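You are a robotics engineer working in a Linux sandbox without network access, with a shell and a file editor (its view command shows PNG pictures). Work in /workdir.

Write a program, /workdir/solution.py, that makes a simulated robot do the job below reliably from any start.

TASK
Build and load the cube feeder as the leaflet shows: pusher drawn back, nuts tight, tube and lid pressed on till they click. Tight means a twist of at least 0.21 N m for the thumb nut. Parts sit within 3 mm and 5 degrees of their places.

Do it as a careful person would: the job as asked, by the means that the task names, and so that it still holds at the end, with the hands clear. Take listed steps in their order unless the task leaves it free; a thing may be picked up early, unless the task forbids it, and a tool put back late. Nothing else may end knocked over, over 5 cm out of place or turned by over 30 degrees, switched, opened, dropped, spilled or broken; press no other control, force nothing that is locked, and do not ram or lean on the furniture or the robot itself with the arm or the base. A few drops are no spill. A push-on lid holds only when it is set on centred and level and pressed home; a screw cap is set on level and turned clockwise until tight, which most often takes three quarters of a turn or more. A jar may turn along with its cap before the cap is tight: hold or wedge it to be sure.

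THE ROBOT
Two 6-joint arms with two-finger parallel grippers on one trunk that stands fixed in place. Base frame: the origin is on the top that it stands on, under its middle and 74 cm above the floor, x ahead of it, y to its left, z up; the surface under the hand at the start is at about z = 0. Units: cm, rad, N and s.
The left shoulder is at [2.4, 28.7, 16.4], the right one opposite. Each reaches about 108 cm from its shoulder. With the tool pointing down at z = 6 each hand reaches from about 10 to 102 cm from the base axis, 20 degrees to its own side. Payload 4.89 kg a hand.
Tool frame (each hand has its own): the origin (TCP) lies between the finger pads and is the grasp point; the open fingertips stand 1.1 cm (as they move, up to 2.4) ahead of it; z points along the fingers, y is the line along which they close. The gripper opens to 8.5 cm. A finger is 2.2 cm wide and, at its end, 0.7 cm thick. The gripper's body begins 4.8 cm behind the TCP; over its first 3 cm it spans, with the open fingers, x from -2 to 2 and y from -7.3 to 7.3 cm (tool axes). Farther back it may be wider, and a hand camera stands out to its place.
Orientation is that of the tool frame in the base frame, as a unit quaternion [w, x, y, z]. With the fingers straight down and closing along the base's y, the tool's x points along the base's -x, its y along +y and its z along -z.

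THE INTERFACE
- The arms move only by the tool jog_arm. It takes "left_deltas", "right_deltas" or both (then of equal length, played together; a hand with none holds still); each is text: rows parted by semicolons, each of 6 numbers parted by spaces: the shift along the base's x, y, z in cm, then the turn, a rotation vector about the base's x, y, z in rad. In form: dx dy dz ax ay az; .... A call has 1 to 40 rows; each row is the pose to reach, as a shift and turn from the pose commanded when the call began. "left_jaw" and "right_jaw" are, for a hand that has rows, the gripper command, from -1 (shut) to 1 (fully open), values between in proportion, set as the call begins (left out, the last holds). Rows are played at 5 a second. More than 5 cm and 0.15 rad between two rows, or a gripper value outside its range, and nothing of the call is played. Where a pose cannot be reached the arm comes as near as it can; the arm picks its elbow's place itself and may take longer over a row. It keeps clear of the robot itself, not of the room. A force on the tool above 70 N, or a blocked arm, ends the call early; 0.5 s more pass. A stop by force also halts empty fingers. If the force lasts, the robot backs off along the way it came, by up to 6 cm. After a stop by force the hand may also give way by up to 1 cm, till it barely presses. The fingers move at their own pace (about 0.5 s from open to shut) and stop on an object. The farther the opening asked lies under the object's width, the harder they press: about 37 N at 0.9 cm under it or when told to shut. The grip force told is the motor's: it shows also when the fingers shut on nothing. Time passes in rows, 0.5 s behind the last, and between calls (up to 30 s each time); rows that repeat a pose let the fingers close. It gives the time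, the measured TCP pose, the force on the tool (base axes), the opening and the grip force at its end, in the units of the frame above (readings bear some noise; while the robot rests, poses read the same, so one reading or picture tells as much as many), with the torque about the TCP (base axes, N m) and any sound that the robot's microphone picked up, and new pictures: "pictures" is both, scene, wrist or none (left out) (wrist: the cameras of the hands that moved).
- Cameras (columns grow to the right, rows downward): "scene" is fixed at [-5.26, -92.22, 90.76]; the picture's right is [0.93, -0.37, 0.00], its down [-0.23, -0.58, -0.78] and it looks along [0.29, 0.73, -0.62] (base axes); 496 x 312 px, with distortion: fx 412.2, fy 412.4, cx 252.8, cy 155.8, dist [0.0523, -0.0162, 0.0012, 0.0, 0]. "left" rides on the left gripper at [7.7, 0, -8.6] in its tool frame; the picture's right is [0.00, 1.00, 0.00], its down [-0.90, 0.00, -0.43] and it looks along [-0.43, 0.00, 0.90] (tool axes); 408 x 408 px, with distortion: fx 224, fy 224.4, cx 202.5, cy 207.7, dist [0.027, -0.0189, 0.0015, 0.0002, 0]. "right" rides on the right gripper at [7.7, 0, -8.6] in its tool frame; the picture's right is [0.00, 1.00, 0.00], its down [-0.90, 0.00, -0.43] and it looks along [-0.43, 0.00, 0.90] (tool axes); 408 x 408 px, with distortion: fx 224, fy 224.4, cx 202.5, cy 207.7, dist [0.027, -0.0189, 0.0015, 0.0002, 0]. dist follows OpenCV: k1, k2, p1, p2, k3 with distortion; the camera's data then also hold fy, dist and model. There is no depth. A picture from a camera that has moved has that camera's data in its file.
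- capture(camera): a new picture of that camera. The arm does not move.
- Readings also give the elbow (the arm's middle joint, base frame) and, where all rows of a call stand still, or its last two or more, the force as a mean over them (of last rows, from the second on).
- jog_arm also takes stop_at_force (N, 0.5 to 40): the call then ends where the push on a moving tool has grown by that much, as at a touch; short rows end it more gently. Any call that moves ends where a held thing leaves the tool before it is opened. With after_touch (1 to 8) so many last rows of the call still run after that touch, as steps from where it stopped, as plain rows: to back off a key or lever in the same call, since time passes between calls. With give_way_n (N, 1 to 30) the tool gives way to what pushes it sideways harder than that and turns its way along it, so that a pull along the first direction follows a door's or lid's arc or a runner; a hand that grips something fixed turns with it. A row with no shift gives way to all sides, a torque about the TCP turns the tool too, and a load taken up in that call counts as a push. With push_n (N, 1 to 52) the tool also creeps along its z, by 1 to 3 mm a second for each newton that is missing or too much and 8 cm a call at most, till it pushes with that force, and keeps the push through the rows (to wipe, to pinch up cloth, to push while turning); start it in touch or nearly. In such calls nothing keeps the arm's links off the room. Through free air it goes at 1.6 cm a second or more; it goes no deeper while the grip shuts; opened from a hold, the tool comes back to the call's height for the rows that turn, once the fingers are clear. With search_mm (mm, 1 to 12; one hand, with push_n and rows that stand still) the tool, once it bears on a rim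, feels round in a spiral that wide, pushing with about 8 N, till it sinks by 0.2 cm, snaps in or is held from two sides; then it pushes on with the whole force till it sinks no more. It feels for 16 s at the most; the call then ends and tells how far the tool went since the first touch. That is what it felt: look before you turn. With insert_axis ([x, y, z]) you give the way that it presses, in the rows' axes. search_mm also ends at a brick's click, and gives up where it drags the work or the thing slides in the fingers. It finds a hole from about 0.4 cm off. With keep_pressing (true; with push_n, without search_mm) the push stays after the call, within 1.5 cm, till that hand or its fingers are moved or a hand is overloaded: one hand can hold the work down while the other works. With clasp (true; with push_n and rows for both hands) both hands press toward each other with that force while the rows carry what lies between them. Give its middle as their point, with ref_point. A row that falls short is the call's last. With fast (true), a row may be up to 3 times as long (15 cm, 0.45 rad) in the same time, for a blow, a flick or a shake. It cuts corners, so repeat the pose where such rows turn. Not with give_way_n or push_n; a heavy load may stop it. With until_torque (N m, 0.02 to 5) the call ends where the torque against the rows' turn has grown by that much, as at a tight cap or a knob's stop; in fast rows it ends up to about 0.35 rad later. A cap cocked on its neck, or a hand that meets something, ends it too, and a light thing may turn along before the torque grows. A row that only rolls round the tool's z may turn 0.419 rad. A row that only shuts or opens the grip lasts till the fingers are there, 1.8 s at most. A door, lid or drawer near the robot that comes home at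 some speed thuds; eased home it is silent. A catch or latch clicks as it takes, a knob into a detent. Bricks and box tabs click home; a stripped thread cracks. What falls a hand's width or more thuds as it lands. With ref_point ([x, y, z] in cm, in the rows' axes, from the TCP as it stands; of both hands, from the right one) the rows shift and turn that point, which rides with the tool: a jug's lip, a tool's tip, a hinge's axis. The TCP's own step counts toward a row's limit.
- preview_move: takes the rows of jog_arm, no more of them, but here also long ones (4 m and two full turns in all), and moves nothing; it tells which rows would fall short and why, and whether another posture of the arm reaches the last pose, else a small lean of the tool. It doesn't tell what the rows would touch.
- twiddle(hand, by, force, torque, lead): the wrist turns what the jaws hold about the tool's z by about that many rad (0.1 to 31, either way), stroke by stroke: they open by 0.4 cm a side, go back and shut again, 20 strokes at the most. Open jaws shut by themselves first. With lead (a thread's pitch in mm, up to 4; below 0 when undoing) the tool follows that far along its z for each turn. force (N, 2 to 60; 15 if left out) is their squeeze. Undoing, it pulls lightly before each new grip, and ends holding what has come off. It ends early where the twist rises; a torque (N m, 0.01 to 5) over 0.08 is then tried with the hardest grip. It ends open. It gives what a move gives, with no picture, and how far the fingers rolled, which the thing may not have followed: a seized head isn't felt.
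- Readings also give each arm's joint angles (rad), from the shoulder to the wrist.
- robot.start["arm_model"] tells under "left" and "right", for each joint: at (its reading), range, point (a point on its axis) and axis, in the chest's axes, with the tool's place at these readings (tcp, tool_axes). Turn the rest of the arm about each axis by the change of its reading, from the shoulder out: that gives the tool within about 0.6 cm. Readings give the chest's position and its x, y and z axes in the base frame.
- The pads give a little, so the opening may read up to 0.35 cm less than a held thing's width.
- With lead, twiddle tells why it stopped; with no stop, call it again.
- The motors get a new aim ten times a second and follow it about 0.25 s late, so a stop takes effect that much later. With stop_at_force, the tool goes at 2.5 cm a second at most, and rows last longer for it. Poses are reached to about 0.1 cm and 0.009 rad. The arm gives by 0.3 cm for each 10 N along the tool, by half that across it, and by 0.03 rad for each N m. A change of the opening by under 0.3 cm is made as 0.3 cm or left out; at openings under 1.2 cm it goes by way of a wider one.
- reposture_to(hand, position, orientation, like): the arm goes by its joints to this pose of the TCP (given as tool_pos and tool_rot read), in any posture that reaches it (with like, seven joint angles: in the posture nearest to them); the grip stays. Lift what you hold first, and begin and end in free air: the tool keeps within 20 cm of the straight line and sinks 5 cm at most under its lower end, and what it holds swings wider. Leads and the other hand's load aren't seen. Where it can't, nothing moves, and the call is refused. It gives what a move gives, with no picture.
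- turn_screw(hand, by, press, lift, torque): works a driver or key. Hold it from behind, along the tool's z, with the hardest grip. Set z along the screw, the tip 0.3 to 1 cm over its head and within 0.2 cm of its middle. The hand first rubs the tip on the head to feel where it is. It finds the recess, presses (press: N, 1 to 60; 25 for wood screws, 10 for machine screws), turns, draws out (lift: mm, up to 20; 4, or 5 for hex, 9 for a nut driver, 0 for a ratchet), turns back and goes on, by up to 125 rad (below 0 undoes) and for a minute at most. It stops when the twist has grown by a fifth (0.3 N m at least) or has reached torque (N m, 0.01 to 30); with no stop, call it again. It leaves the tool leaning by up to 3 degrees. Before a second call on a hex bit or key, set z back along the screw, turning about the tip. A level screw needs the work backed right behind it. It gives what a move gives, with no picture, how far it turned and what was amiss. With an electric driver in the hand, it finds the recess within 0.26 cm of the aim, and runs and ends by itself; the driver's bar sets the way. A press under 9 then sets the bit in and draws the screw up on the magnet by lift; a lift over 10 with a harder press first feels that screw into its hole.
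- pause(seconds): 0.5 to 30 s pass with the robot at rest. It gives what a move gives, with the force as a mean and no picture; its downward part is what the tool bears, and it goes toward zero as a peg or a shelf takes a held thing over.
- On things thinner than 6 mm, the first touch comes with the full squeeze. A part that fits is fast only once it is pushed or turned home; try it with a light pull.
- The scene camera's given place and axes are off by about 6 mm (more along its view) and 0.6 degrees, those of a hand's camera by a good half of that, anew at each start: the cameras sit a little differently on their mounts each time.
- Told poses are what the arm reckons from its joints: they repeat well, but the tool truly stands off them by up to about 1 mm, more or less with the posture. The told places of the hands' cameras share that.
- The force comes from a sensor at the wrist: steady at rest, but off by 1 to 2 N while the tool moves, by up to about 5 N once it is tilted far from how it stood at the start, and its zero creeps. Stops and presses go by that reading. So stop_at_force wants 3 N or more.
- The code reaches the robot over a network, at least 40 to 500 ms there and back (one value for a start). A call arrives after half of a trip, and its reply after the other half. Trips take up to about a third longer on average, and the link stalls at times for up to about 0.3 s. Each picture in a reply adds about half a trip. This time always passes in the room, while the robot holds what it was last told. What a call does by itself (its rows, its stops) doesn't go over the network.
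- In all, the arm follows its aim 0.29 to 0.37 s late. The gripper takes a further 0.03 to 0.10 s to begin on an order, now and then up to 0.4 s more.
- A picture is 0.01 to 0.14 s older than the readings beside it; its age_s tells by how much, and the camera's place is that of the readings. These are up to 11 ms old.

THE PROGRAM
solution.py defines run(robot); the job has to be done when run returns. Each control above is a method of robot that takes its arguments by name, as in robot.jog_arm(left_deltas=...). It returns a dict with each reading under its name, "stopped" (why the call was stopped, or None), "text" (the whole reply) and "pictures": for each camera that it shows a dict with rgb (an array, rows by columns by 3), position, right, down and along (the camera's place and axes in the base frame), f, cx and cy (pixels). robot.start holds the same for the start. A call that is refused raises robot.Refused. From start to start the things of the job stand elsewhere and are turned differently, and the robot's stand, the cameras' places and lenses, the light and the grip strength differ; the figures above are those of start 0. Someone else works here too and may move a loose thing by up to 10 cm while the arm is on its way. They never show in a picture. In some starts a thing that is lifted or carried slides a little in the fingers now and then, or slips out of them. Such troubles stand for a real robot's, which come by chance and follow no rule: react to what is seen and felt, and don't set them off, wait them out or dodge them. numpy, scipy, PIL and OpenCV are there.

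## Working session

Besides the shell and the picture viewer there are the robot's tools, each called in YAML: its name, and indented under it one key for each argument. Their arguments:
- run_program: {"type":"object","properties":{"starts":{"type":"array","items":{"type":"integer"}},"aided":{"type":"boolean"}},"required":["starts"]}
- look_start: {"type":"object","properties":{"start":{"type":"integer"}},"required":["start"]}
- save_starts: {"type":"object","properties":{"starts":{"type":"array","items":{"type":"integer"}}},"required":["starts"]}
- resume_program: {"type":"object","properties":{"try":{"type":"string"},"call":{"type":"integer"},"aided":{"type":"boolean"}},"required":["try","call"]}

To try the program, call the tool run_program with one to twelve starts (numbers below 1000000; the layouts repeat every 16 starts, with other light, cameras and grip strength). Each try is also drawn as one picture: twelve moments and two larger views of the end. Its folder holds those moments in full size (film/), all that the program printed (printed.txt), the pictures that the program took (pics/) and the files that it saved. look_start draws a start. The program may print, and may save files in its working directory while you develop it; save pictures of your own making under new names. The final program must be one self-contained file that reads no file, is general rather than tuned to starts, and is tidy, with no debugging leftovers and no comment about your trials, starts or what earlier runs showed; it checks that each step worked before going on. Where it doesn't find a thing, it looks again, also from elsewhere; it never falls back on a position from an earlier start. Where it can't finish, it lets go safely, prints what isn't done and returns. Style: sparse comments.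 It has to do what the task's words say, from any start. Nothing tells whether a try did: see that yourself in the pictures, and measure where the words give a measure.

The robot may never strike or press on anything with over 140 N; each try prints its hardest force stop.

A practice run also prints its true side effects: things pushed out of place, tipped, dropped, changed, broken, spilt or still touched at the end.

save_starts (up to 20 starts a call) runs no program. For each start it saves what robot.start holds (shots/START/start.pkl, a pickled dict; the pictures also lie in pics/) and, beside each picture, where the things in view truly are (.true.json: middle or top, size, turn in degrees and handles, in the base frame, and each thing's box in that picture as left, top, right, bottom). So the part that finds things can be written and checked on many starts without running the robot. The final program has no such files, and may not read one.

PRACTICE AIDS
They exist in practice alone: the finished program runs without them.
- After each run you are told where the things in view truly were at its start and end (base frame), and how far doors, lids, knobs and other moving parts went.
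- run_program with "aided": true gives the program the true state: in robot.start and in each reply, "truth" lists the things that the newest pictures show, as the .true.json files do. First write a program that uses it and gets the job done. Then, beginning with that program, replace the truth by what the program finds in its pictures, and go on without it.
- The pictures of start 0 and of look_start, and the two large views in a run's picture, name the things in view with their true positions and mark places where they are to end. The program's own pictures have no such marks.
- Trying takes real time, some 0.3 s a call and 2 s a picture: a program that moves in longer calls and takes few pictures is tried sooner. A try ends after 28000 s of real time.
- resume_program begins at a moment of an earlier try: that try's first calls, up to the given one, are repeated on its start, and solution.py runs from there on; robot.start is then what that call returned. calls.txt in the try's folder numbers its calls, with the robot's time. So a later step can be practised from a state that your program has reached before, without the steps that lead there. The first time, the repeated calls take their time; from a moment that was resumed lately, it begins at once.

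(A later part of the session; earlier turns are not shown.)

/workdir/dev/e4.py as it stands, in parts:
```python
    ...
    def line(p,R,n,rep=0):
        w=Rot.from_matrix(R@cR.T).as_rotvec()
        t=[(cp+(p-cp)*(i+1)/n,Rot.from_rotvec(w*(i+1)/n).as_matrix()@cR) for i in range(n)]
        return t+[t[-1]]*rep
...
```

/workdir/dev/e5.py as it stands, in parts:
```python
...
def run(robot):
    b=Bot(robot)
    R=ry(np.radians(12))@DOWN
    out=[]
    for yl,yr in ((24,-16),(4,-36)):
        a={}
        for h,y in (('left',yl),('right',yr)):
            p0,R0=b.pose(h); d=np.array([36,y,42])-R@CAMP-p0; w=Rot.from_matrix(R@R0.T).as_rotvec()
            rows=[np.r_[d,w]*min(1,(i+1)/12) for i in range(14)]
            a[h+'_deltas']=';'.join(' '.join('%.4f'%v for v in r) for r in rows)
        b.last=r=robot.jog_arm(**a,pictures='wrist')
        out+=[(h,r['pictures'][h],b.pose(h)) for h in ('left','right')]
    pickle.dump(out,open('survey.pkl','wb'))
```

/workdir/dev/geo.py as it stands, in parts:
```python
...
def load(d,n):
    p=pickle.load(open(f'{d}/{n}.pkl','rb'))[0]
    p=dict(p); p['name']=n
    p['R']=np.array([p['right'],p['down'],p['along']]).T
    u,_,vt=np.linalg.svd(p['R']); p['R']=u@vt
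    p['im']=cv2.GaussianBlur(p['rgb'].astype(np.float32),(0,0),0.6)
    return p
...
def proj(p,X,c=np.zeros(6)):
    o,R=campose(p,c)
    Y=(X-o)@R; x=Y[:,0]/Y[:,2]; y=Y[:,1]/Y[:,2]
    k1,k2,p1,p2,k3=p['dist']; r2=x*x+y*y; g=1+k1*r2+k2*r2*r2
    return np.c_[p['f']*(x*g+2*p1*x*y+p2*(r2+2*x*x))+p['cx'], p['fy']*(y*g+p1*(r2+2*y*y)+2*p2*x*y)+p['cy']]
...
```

View /workdir/m.png

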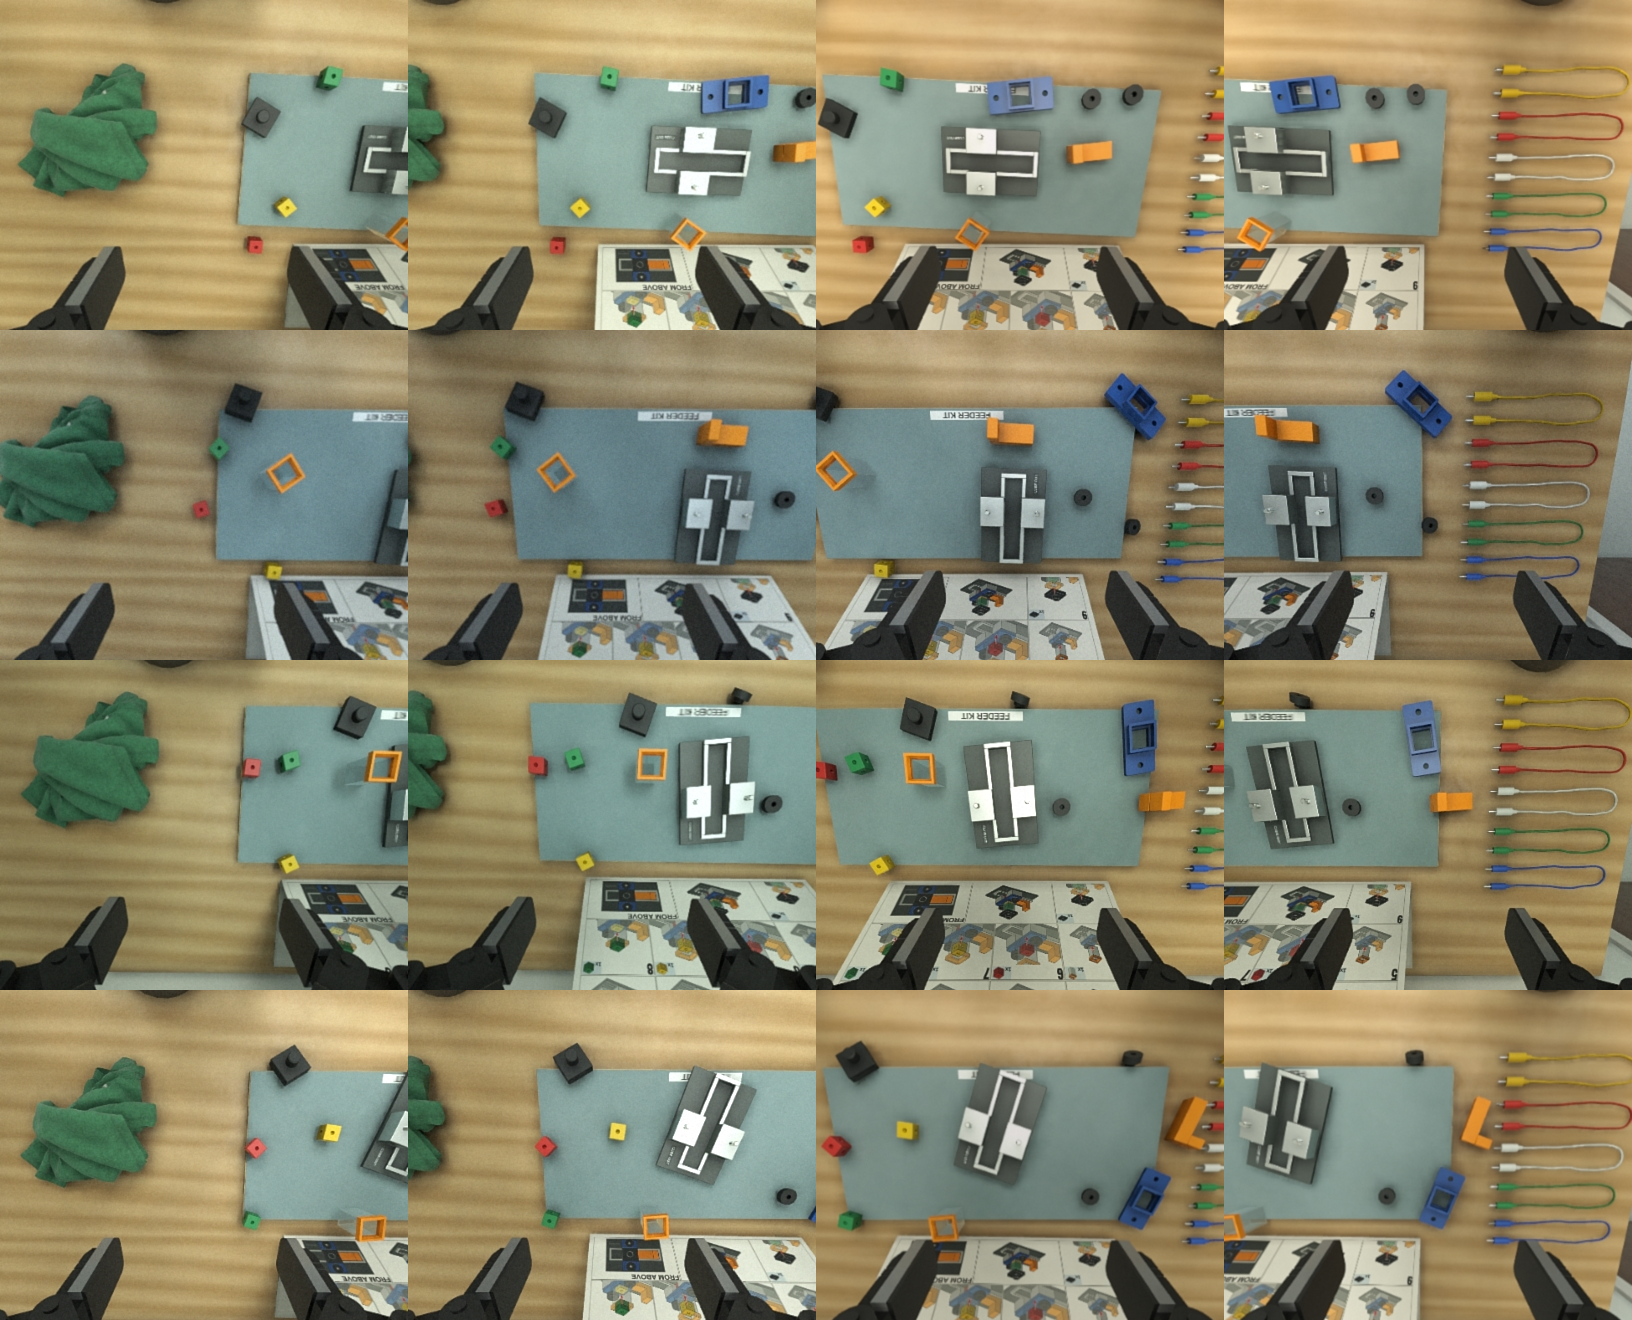

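```bash
cd /workdir/dev; cat > p1_geometry.py <<'E'
"""Builds and loads the cube feeder.

Every part is found in the hand cameras by fitting its 3-D model to the picture.
Poses are 4 x 4 matrices in the base frame; lengths are in cm, angles in rad.
"""
import itertools

import cv2
import numpy as np
from scipy.spatial.transform import Rotation

PI = np.pi
UP = np.array([0.0, 0.0, 1.0])
BOARD_TOP = 1.2
BOARD_SIZE = (26.0, 56.0)


# ---------------------------------------------------------------- geometry

def pose(p=(0, 0, 0), turn=(0, 0, 0)):
    T = np.eye(4)
    T[:3, :3] = Rotation.from_rotvec(turn).as_matrix()
    T[:3, 3] = p
    return T


def rot_x(a):
    return pose(turn=(a, 0, 0))


def rot_y(a):
    return pose(turn=(0, a, 0))


def rot_z(a):
    return pose(turn=(0, 0, a))


def inv(T):
    out = np.eye(4)
    out[:3, :3] = T[:3, :3].T
    out[:3, 3] = -T[:3, :3].T @ T[:3, 3]
    return out


def apply(T, X):
    return np.asarray(X, float) @ T[:3, :3].T + T[:3, 3]


def placed(T, p):
    out = T.copy()
    out[:3, 3] = p
    return out


def shifted(T, d):
    return placed(T, T[:3, 3] + d)


def turn_between(A, B):
    return Rotation.from_matrix(B[:3, :3] @ A[:3, :3].T).as_rotvec()


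def blend(A, B, s):
    return placed(pose(turn=s * turn_between(A, B)) @ A, (1 - s) * A[:3, 3] + s * B[:3, 3])


def norm(v):
    return float(np.linalg.norm(v))


def wrap(a, period=2 * PI):
    return (a + period / 2) % period - period / 2


def yaw_of(T):
    return float(np.arctan2(T[1, 0] - T[0, 1], T[0, 0] + T[1, 1]))


def tilt_of(T):
    return float(np.arccos(np.clip(T[2, 2], -1, 1)))


DOWN = rot_y(PI)


def polygon(x, y, r, n):
    a = np.arange(n) * 2 * PI / n
    return np.c_[x + r * np.cos(a), y + r * np.sin(a)]


class Solid:
    """A convex outline drawn up from z0 to z1."""

    def __init__(self, outline, z0, z1):
        self.outline, self.z0, self.z1 = outline, z0, z1
        n = len(outline)
        e = np.roll(outline, -1, 0) - outline
        side = np.c_[e[:, 1], -e[:, 0]] / np.linalg.norm(e, axis=1)[:, None]
        self.normals = np.r_[np.c_[side, np.zeros(n)], [UP, -UP]]
        self.offsets = np.r_[(side * outline).sum(1), z1, -z0]
        self.corners = np.r_[np.c_[outline, np.full(n, z0)], np.c_[outline, np.full(n, z1)]]

    def distance(self, X):
        return (X @ self.normals.T - self.offsets).max(1)

    def blocks(self, X, eye, grow):
        a = self.offsets + grow - X @ self.normals.T
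        b = (eye - X) @ self.normals.T
        t = a / np.where(np.abs(b) < 1e-9, 1e-9, b)
        leave = np.where(b > -1e-9, t, 1.0).min(1)
        enter = np.where(b <= -1e-9, t, 0.0).max(1)
        return leave > enter


def box(x0, x1, y0, y1, z0, z1):
    y0, y1 = sorted((y0, y1))
    return Solid(np.array([[x0, y0], [x1, y0], [x1, y1], [x0, y1]], float), z0, z1)


def frame(ax, ay, inner, z0, z1):
    return [box(-ax, ax, inner, ay, z0, z1), box(-ax, ax, -ay, -inner, z0, z1),
            box(inner, ax, -inner, inner, z0, z1), box(-ax, -inner, -inner, inner, z0, z1)]


class Shape:
    """Solids with points along their edges. Lines are drawn on top; clear solids hide nothing."""

    def __init__(self, solids, lines=(), clear=(), step=0.16):
        self.solids, self.all_solids = solids, list(solids) + list(clear)
        self.corners = np.vstack([s.corners for s in self.all_solids])
        self.middle = (self.corners.min(0) + self.corners.max(0)) / 2
        self.radius = np.linalg.norm(self.corners - self.middle, axis=1).max()
        edges = []
        for s in solids:
            n = len(s.outline)
            for i in range(n):
                a, b = s.corners[[i, n + i]], s.corners[[(i + 1) % n, n + (i + 1) % n]]
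                edges += [(a[0], b[0], 0), (a[1], b[1], 0), (a[0], a[1], int(n > 4))]
        for loop in lines:
            edges += [(a, b, 2) for a, b in zip(loop, np.roll(loop, -1, 0))]
        points, tangents, kinds = [], [], []
        for a, b, kind in edges:
            n = max(1, int(norm(b - a) / step))
            points.append(a + np.outer((np.arange(n) + 0.5) / n, b - a))
            tangents.append(np.tile((b - a) / norm(b - a), (n, 1)))
            kinds.append(np.full(n, kind))
        P, T, kind = np.vstack(points), np.vstack(tangents), np.concatenate(kinds)
        u = np.cross(T, UP)
        u[np.linalg.norm(u, axis=1) < 0.1] = (1, 0, 0)
        v = np.cross(T, u)
        filled = sum((self.distance(P + 0.02 * (np.cos(a) * u + np.sin(a) * v), True) < 0).astype(int)
                     for a in (np.arange(8) + 0.5) * PI / 4)
        keep = (kind > 0) | ((filled != 4) & (filled < 8))
        self.points, self.tangents, self.smooth = P[keep], T[keep], kind[keep] == 1

    def distance(self, X, opaque=False):
        return np.min([s.distance(X) for s in (self.solids if opaque else self.all_solids)], axis=0)

    def blocks(self, X, eye, grow=-0.012):
        return np.any([s.blocks(X, eye, grow) for s in self.solids], axis=0)


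def circle(x, y, r, z):
    return np.c_[polygon(x, y, r, 14), np.full(14, z)]


def square(a, z):
    return np.array([[-a, -a, z], [a, -a, z], [a, a, z], [-a, a, z]])


# ---------------------------------------------------------------- the kit

CHUTE_X, STUD_Y, STUD_TOP = 1.2, 4.0, 5.2
FLOOR, BLOCK_TOP, DECK = 0.8, 3.55, 4.35
TUBE_HEIGHT, CUBE_SIZE = 6.6, 2.5


def base_shape():
    solids = [box(-8.4, 8.4, -5.6, 5.6, 0, FLOOR), box(-8.07, -7.45, -2.1, 2.1, FLOOR, 2.0),
              box(6.85, 7.47, -2.1, 2.1, FLOOR, 1.4)]
    for s in (1, -1):
        solids += [box(-1.2, 3.6, 1.5 * s, 5.3 * s, FLOOR, BLOCK_TOP),
                   box(-7.45, -1.2, 1.5 * s, 2.1 * s, FLOOR, 2.0),
                   box(3.6, 6.85, 1.5 * s, 2.1 * s, FLOOR, 1.4),
                   Solid(polygon(CHUTE_X, STUD_Y * s, 0.37, 10), BLOCK_TOP, STUD_TOP)]
    return Shape(solids, step=0.25)


def cube_shape():
    h = CUBE_SIZE / 2
    holes = [np.roll(circle(0, 0, 0.38, s * h), k, 1) + (0, 0, h) for s in (1, -1) for k in range(3)]
    return Shape([box(-h, h, -h, h, 0, 2 * h)], holes, step=0.12)


BASE = base_shape()
CUBE = cube_shape()
PUSHER = Shape([box(-3.5, 3.5, -1.4, 1.4, 0, 2.4), box(-3.5, -1.95, -1.4, 1.4, 2.4, 5.0)])
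BRIDGE = Shape(frame(2.4, 5.3, 1.44, 0, 0.8) + frame(2.1, 2.1, 1.71, 0.8, 1.8),
               [circle(0, s * STUD_Y, 0.45, z) for s in (1, -1) for z in (0, 0.8)])
NUT = Shape([Solid(polygon(0, 0, 1.5, 12), 0, 1.5)], [circle(0, 0, 0.42, z) for z in (0, 1.5)], step=0.12)
TUBE = Shape(frame(2.0, 2.0, 1.62, 5.6, TUBE_HEIGHT), clear=[box(-1.66, 1.66, -1.66, 1.66, 0, 5.6)], step=0.12)
LID = Shape([box(-2.35, 2.35, -2.35, 2.35, 0, 1.1), Solid(polygon(0, 0, 0.92, 24), 1.1, 2.6)], step=0.12)
E
cat > truth.py <<'E'
import json,pickle,numpy as np
def truth(s):
    seen={}
    for c in ('scene','left','right'):
        for x in json.load(open(f'/workdir/shots/{s%16}/pics/000_{c}.true.json'))['things']:
            seen.setdefault((x['name'],str(x.get('centre'))),x)
    return list(seen.values())
E
cat > colstat.py <<'E'
from p1_geometry import *
from truth import *
import geo, matplotlib
matplotlib.use('Agg'); import matplotlib.pyplot as plt
SH={'pusher':PUSHER,'bridge plate':BRIDGE,'test cube':CUBE,'thumb nut':NUT,'cube tube':TUBE,'tube lid':LID}
fig,ax=plt.subplots(2,2,figsize=(16,13))
col={'pusher':'orange','cube tube':'darkorange','bridge plate':'b','test cube':'m','thumb nut':'k','tube lid':'gray'}
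for s in range(16):
    if s==5: continue
    P=[pickle.load(open(f'../shots/{s}/start.pkl','rb'))['pictures'][h] for h in ('left','right')]
    try: P+=[o[1] for o in pickle.load(open(f'../runs/007_start{s}/survey.pkl','rb'))]
    except: pass
    tr=truth(s); lf=[t for t in tr if t['name']=='feeder leaflet']
    if not lf: continue
    lf=np.array(lf[0]['centre'])
    for p in P:
        p['R']=np.array([p['right'],p['down'],p['along']]).T
        im=cv2.GaussianBlur(p['rgb'].astype(np.float32),(0,0),.8)+4; L=np.log(im); F=np.dstack([L[...,0]-L[...,1],L[...,2]-L[...,1],L.mean(2)])
        def samp(X):
            uv=np.round(geo.proj(p,X)).astype(int); ok=(uv>0).all(1)&(uv[:,0]<407)&(uv[:,1]<240); return F[uv[ok,1],uv[ok,0]]
        rng=np.random.default_rng(0)
        b=samp(np.c_[rng.uniform(-11,11,400)+lf[0]-26,rng.uniform(-25,25,400)+lf[1],[1.2]*400])
        if len(b)<20: continue
        b=b[b[:,0]<np.percentile(b[:,0],60)]; ref=np.median(b,0)
        w=samp(np.r_[np.c_[rng.uniform(-25,-19,60)+lf[0]-26,rng.uniform(-25,25,60)+lf[1],[0]*60],np.c_[rng.uniform(-11,11,60)+lf[0]-26,rng.uniform(33,34,60)*rng.choice([-1.1,1],60)+lf[1],[0]*60]])
        def pl(f,c):
            ax[0,0].plot(f[:,0],f[:,1],'.',c=c,ms=2); f=f-ref
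            ax[0,1].plot(f[:,0],f[:,1],'.',c=c,ms=2); ax[1,0].plot(f[:,0],f[:,2],'.',c=c,ms=2); ax[1,1].plot(f[:,1],f[:,2],'.',c=c,ms=2)
        pl(b[:40],'c'); pl(w,'tan')
        for t in tr:
            if t['name'] in SH and t['tilt'] in (0,90) and (t['tilt']==0 or t['name']=='test cube'):
                sh=SH[t['name']]; T=pose(t['centre'],(0,0,np.radians(t['yaw'])))@pose(-sh.middle)
                X=np.vstack([s_.corners.mean(0)+(s_.corners[:8]-s_.corners.mean(0))*.3 for s_ in sh.solids[:2]])
                if t['name']=='cube tube': continue
                pl(samp(apply(T,X)),col[t['name']])
for a in ax.flat: a.grid()
plt.tight_layout(); plt.savefig('../m.png',dpi=90)
E
python3 colstat.py
```

```text
Traceback (most recent call last):
  File "/workdir/dev/colstat.py", line 3, in <module>
    import geo, matplotlib
ModuleNotFoundError: No module named 'matplotlib'
```

```bash
cd /workdir/dev; python3 - <<'E'
s=open('colstat.py').read()
s=s.replace("import geo, matplotlib\nmatplotlib.use('Agg'); import matplotlib.pyplot as plt\n","import geo\n")
s=s.replace("fig,ax=plt.subplots(2,2,figsize=(16,13))","""C={'orange':(0,140,255),'b':(255,0,0),'m':(255,0,255),'k':(0,0,0),'gray':(110,110,110),'c':(200,200,0),'tan':(120,170,200)}
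class A:
    def __init__(s,x,y):
        s.x,s.y=x,y; s.im=np.full((560,700,3),255,np.uint8)
        for v in np.arange(-3,3.1,.25):
            a=s.px(v,v); c=(225,)*3 if v%1 else (150,)*3
            cv2.line(s.im,(a[0],0),(a[0],560),c); cv2.line(s.im,(0,a[1]),(700,a[1]),c)
            if v%.5==0: cv2.putText(s.im,'%g'%v,(a[0],555),0,.4,0); cv2.putText(s.im,'%g'%v,(0,a[1]),0,.4,0)
    def px(s,x,y): return int((x-s.x[0])/(s.x[1]-s.x[0])*700),int(560-(y-s.y[0])/(s.y[1]-s.y[0])*560)
    def plot(s,x,y,_,c,ms):
        for a,b in zip(x,y): cv2.circle(s.im,s.px(a,b),1,C[c],-1)
ax=np.array([[A((-1.5,2),(-2.2,1.2)),A((-1.5,2),(-2.2,1.2))],[A((-1.5,2),(-2,.8)),A((-2.2,1.2),(-2,.8))]])""")
s=s[:s.index("for a in ax.flat")]+"cv2.imwrite('../m.png',np.vstack([np.hstack([a.im for a in r]) for r in ax]))\n"
open('colstat.py','w').write(s)
E
python3 colstat.py
```

```text
(no output)
```

View /workdir/m.png

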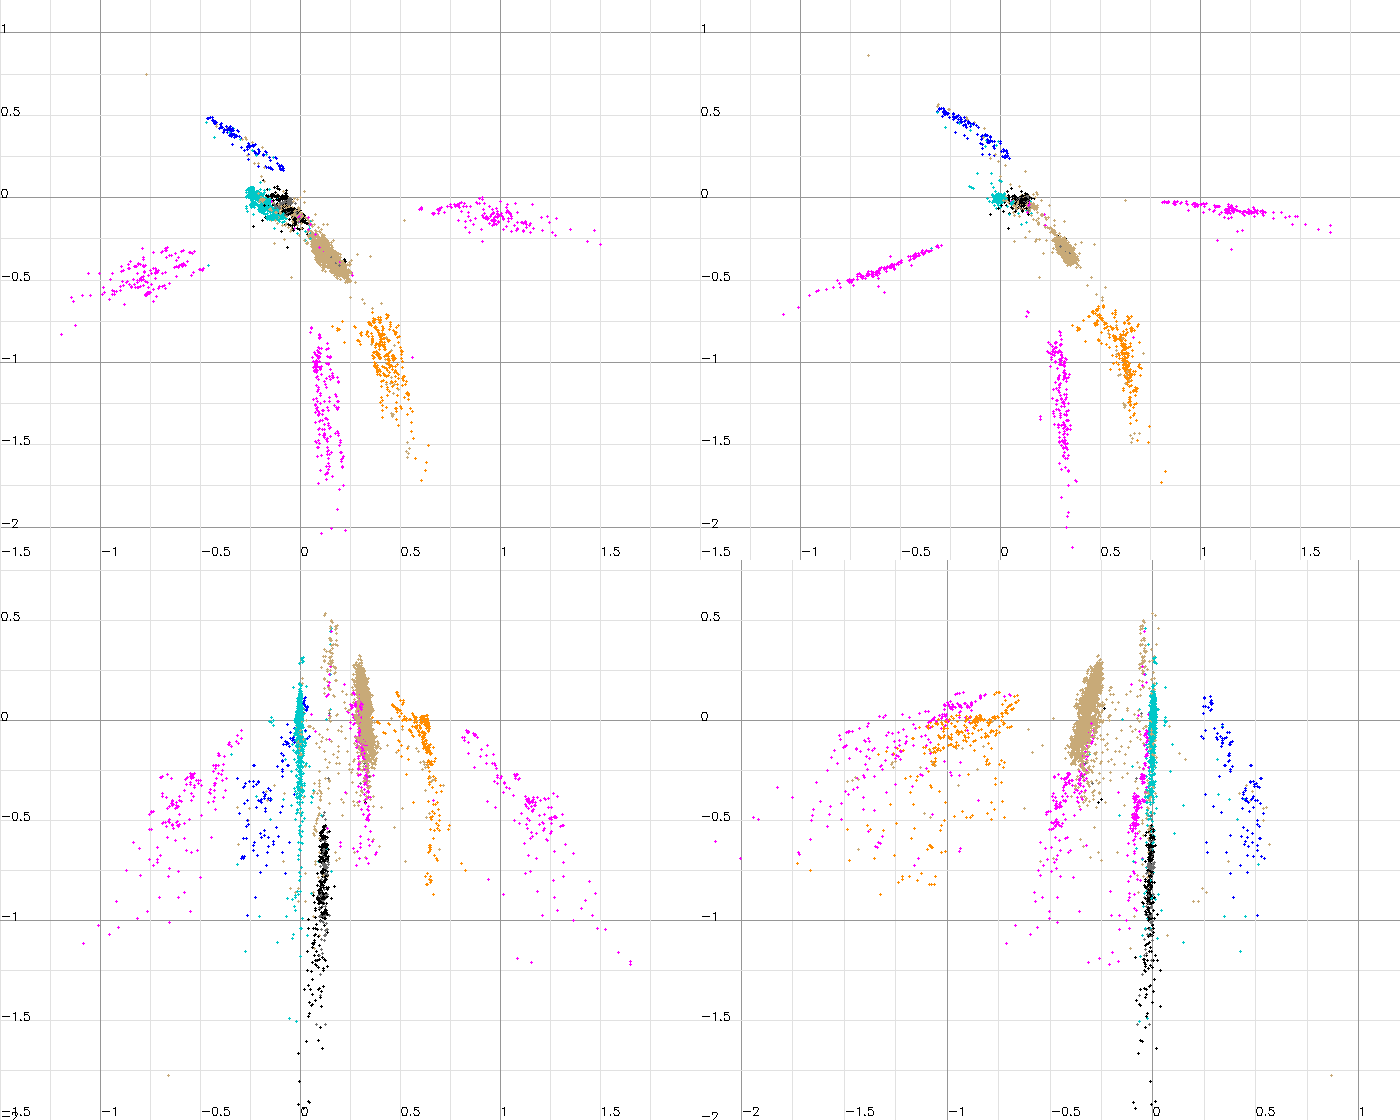

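```bash
cd /workdir/dev; cat > fit_fing.py <<'E'
from geo import *
D='/workdir/runs/005_start10'
camR=np.array([-.07,-.279,.357,*np.radians([-.24,.30,-.1])])
import p1_geometry as G
def reach(w): return np.sqrt(5.7**2-(w/2-0.6)**2)-3.33
ims=[]
for n in ('jaw10','jaw5','jaw0','jaw-3','jaw-10'):
    p=load(D,n); d=pickle.load(open(f'{D}/{n}.pkl','rb')); w=d[3]; 
    # tool pose from camera pose
    C=np.array([[0,1,0],[-0.9028,0,-0.43],[-0.43,0,0.9028]]).T
    R=p['R']@C.T; t=np.array(d[2][0])
    print((R.T@(p['position']-t)).round(3), np.degrees(Rot.from_matrix(d[2][1].T@R).as_rotvec()).round(2))
    tip=reach(w)
    im=cv2.resize(np.ascontiguousarray(p['rgb'][180:,:,::-1]),None,fx=2.2,fy=2.2,interpolation=cv2.INTER_CUBIC); im=(255*(im/255.)**.6).astype(np.uint8)
    for s in (1,-1):
        for b,c in ((G.box(-1.1,1.1,s*w/2,s*(w/2+.75),tip-3.75,tip),(255,0,255)),(G.box(-1.4,1.4,s*(w/2+.1),s*(w/2+2.6),tip-6,tip-3.6),(0,255,0))):
            uv=(proj(p,b.corners@R.T+t,camR)-[0,180]+.5)*2.2-.5
            for i in range(4):
                for a,e in ((i,(i+1)%4),(4+i,4+(i+1)%4),(i,i+4)):
                    cv2.line(im,tuple(np.round(uv[a]).astype(int)),tuple(np.round(uv[e]).astype(int)),c,1)
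    ims.append(im)
cv2.imwrite('../m.png',np.vstack([np.hstack([ims[0],ims[2]]),np.hstack([ims[3],ims[4]])]))
E
python3 fit_fing.py
```

```text
[ 7.611 -0.036 -8.557] [-0.03 -0.01  0.07]
[ 7.621 -0.041 -8.565] [-0.06  0.04  0.06]
[ 7.608 -0.016 -8.556] [-0.04 -0.09  0.03]
[ 7.614 -0.044 -8.55 ] [-0.02  0.08  0.09]
[ 7.629 -0.053 -8.565] [-0.06  0.03  0.04]
```

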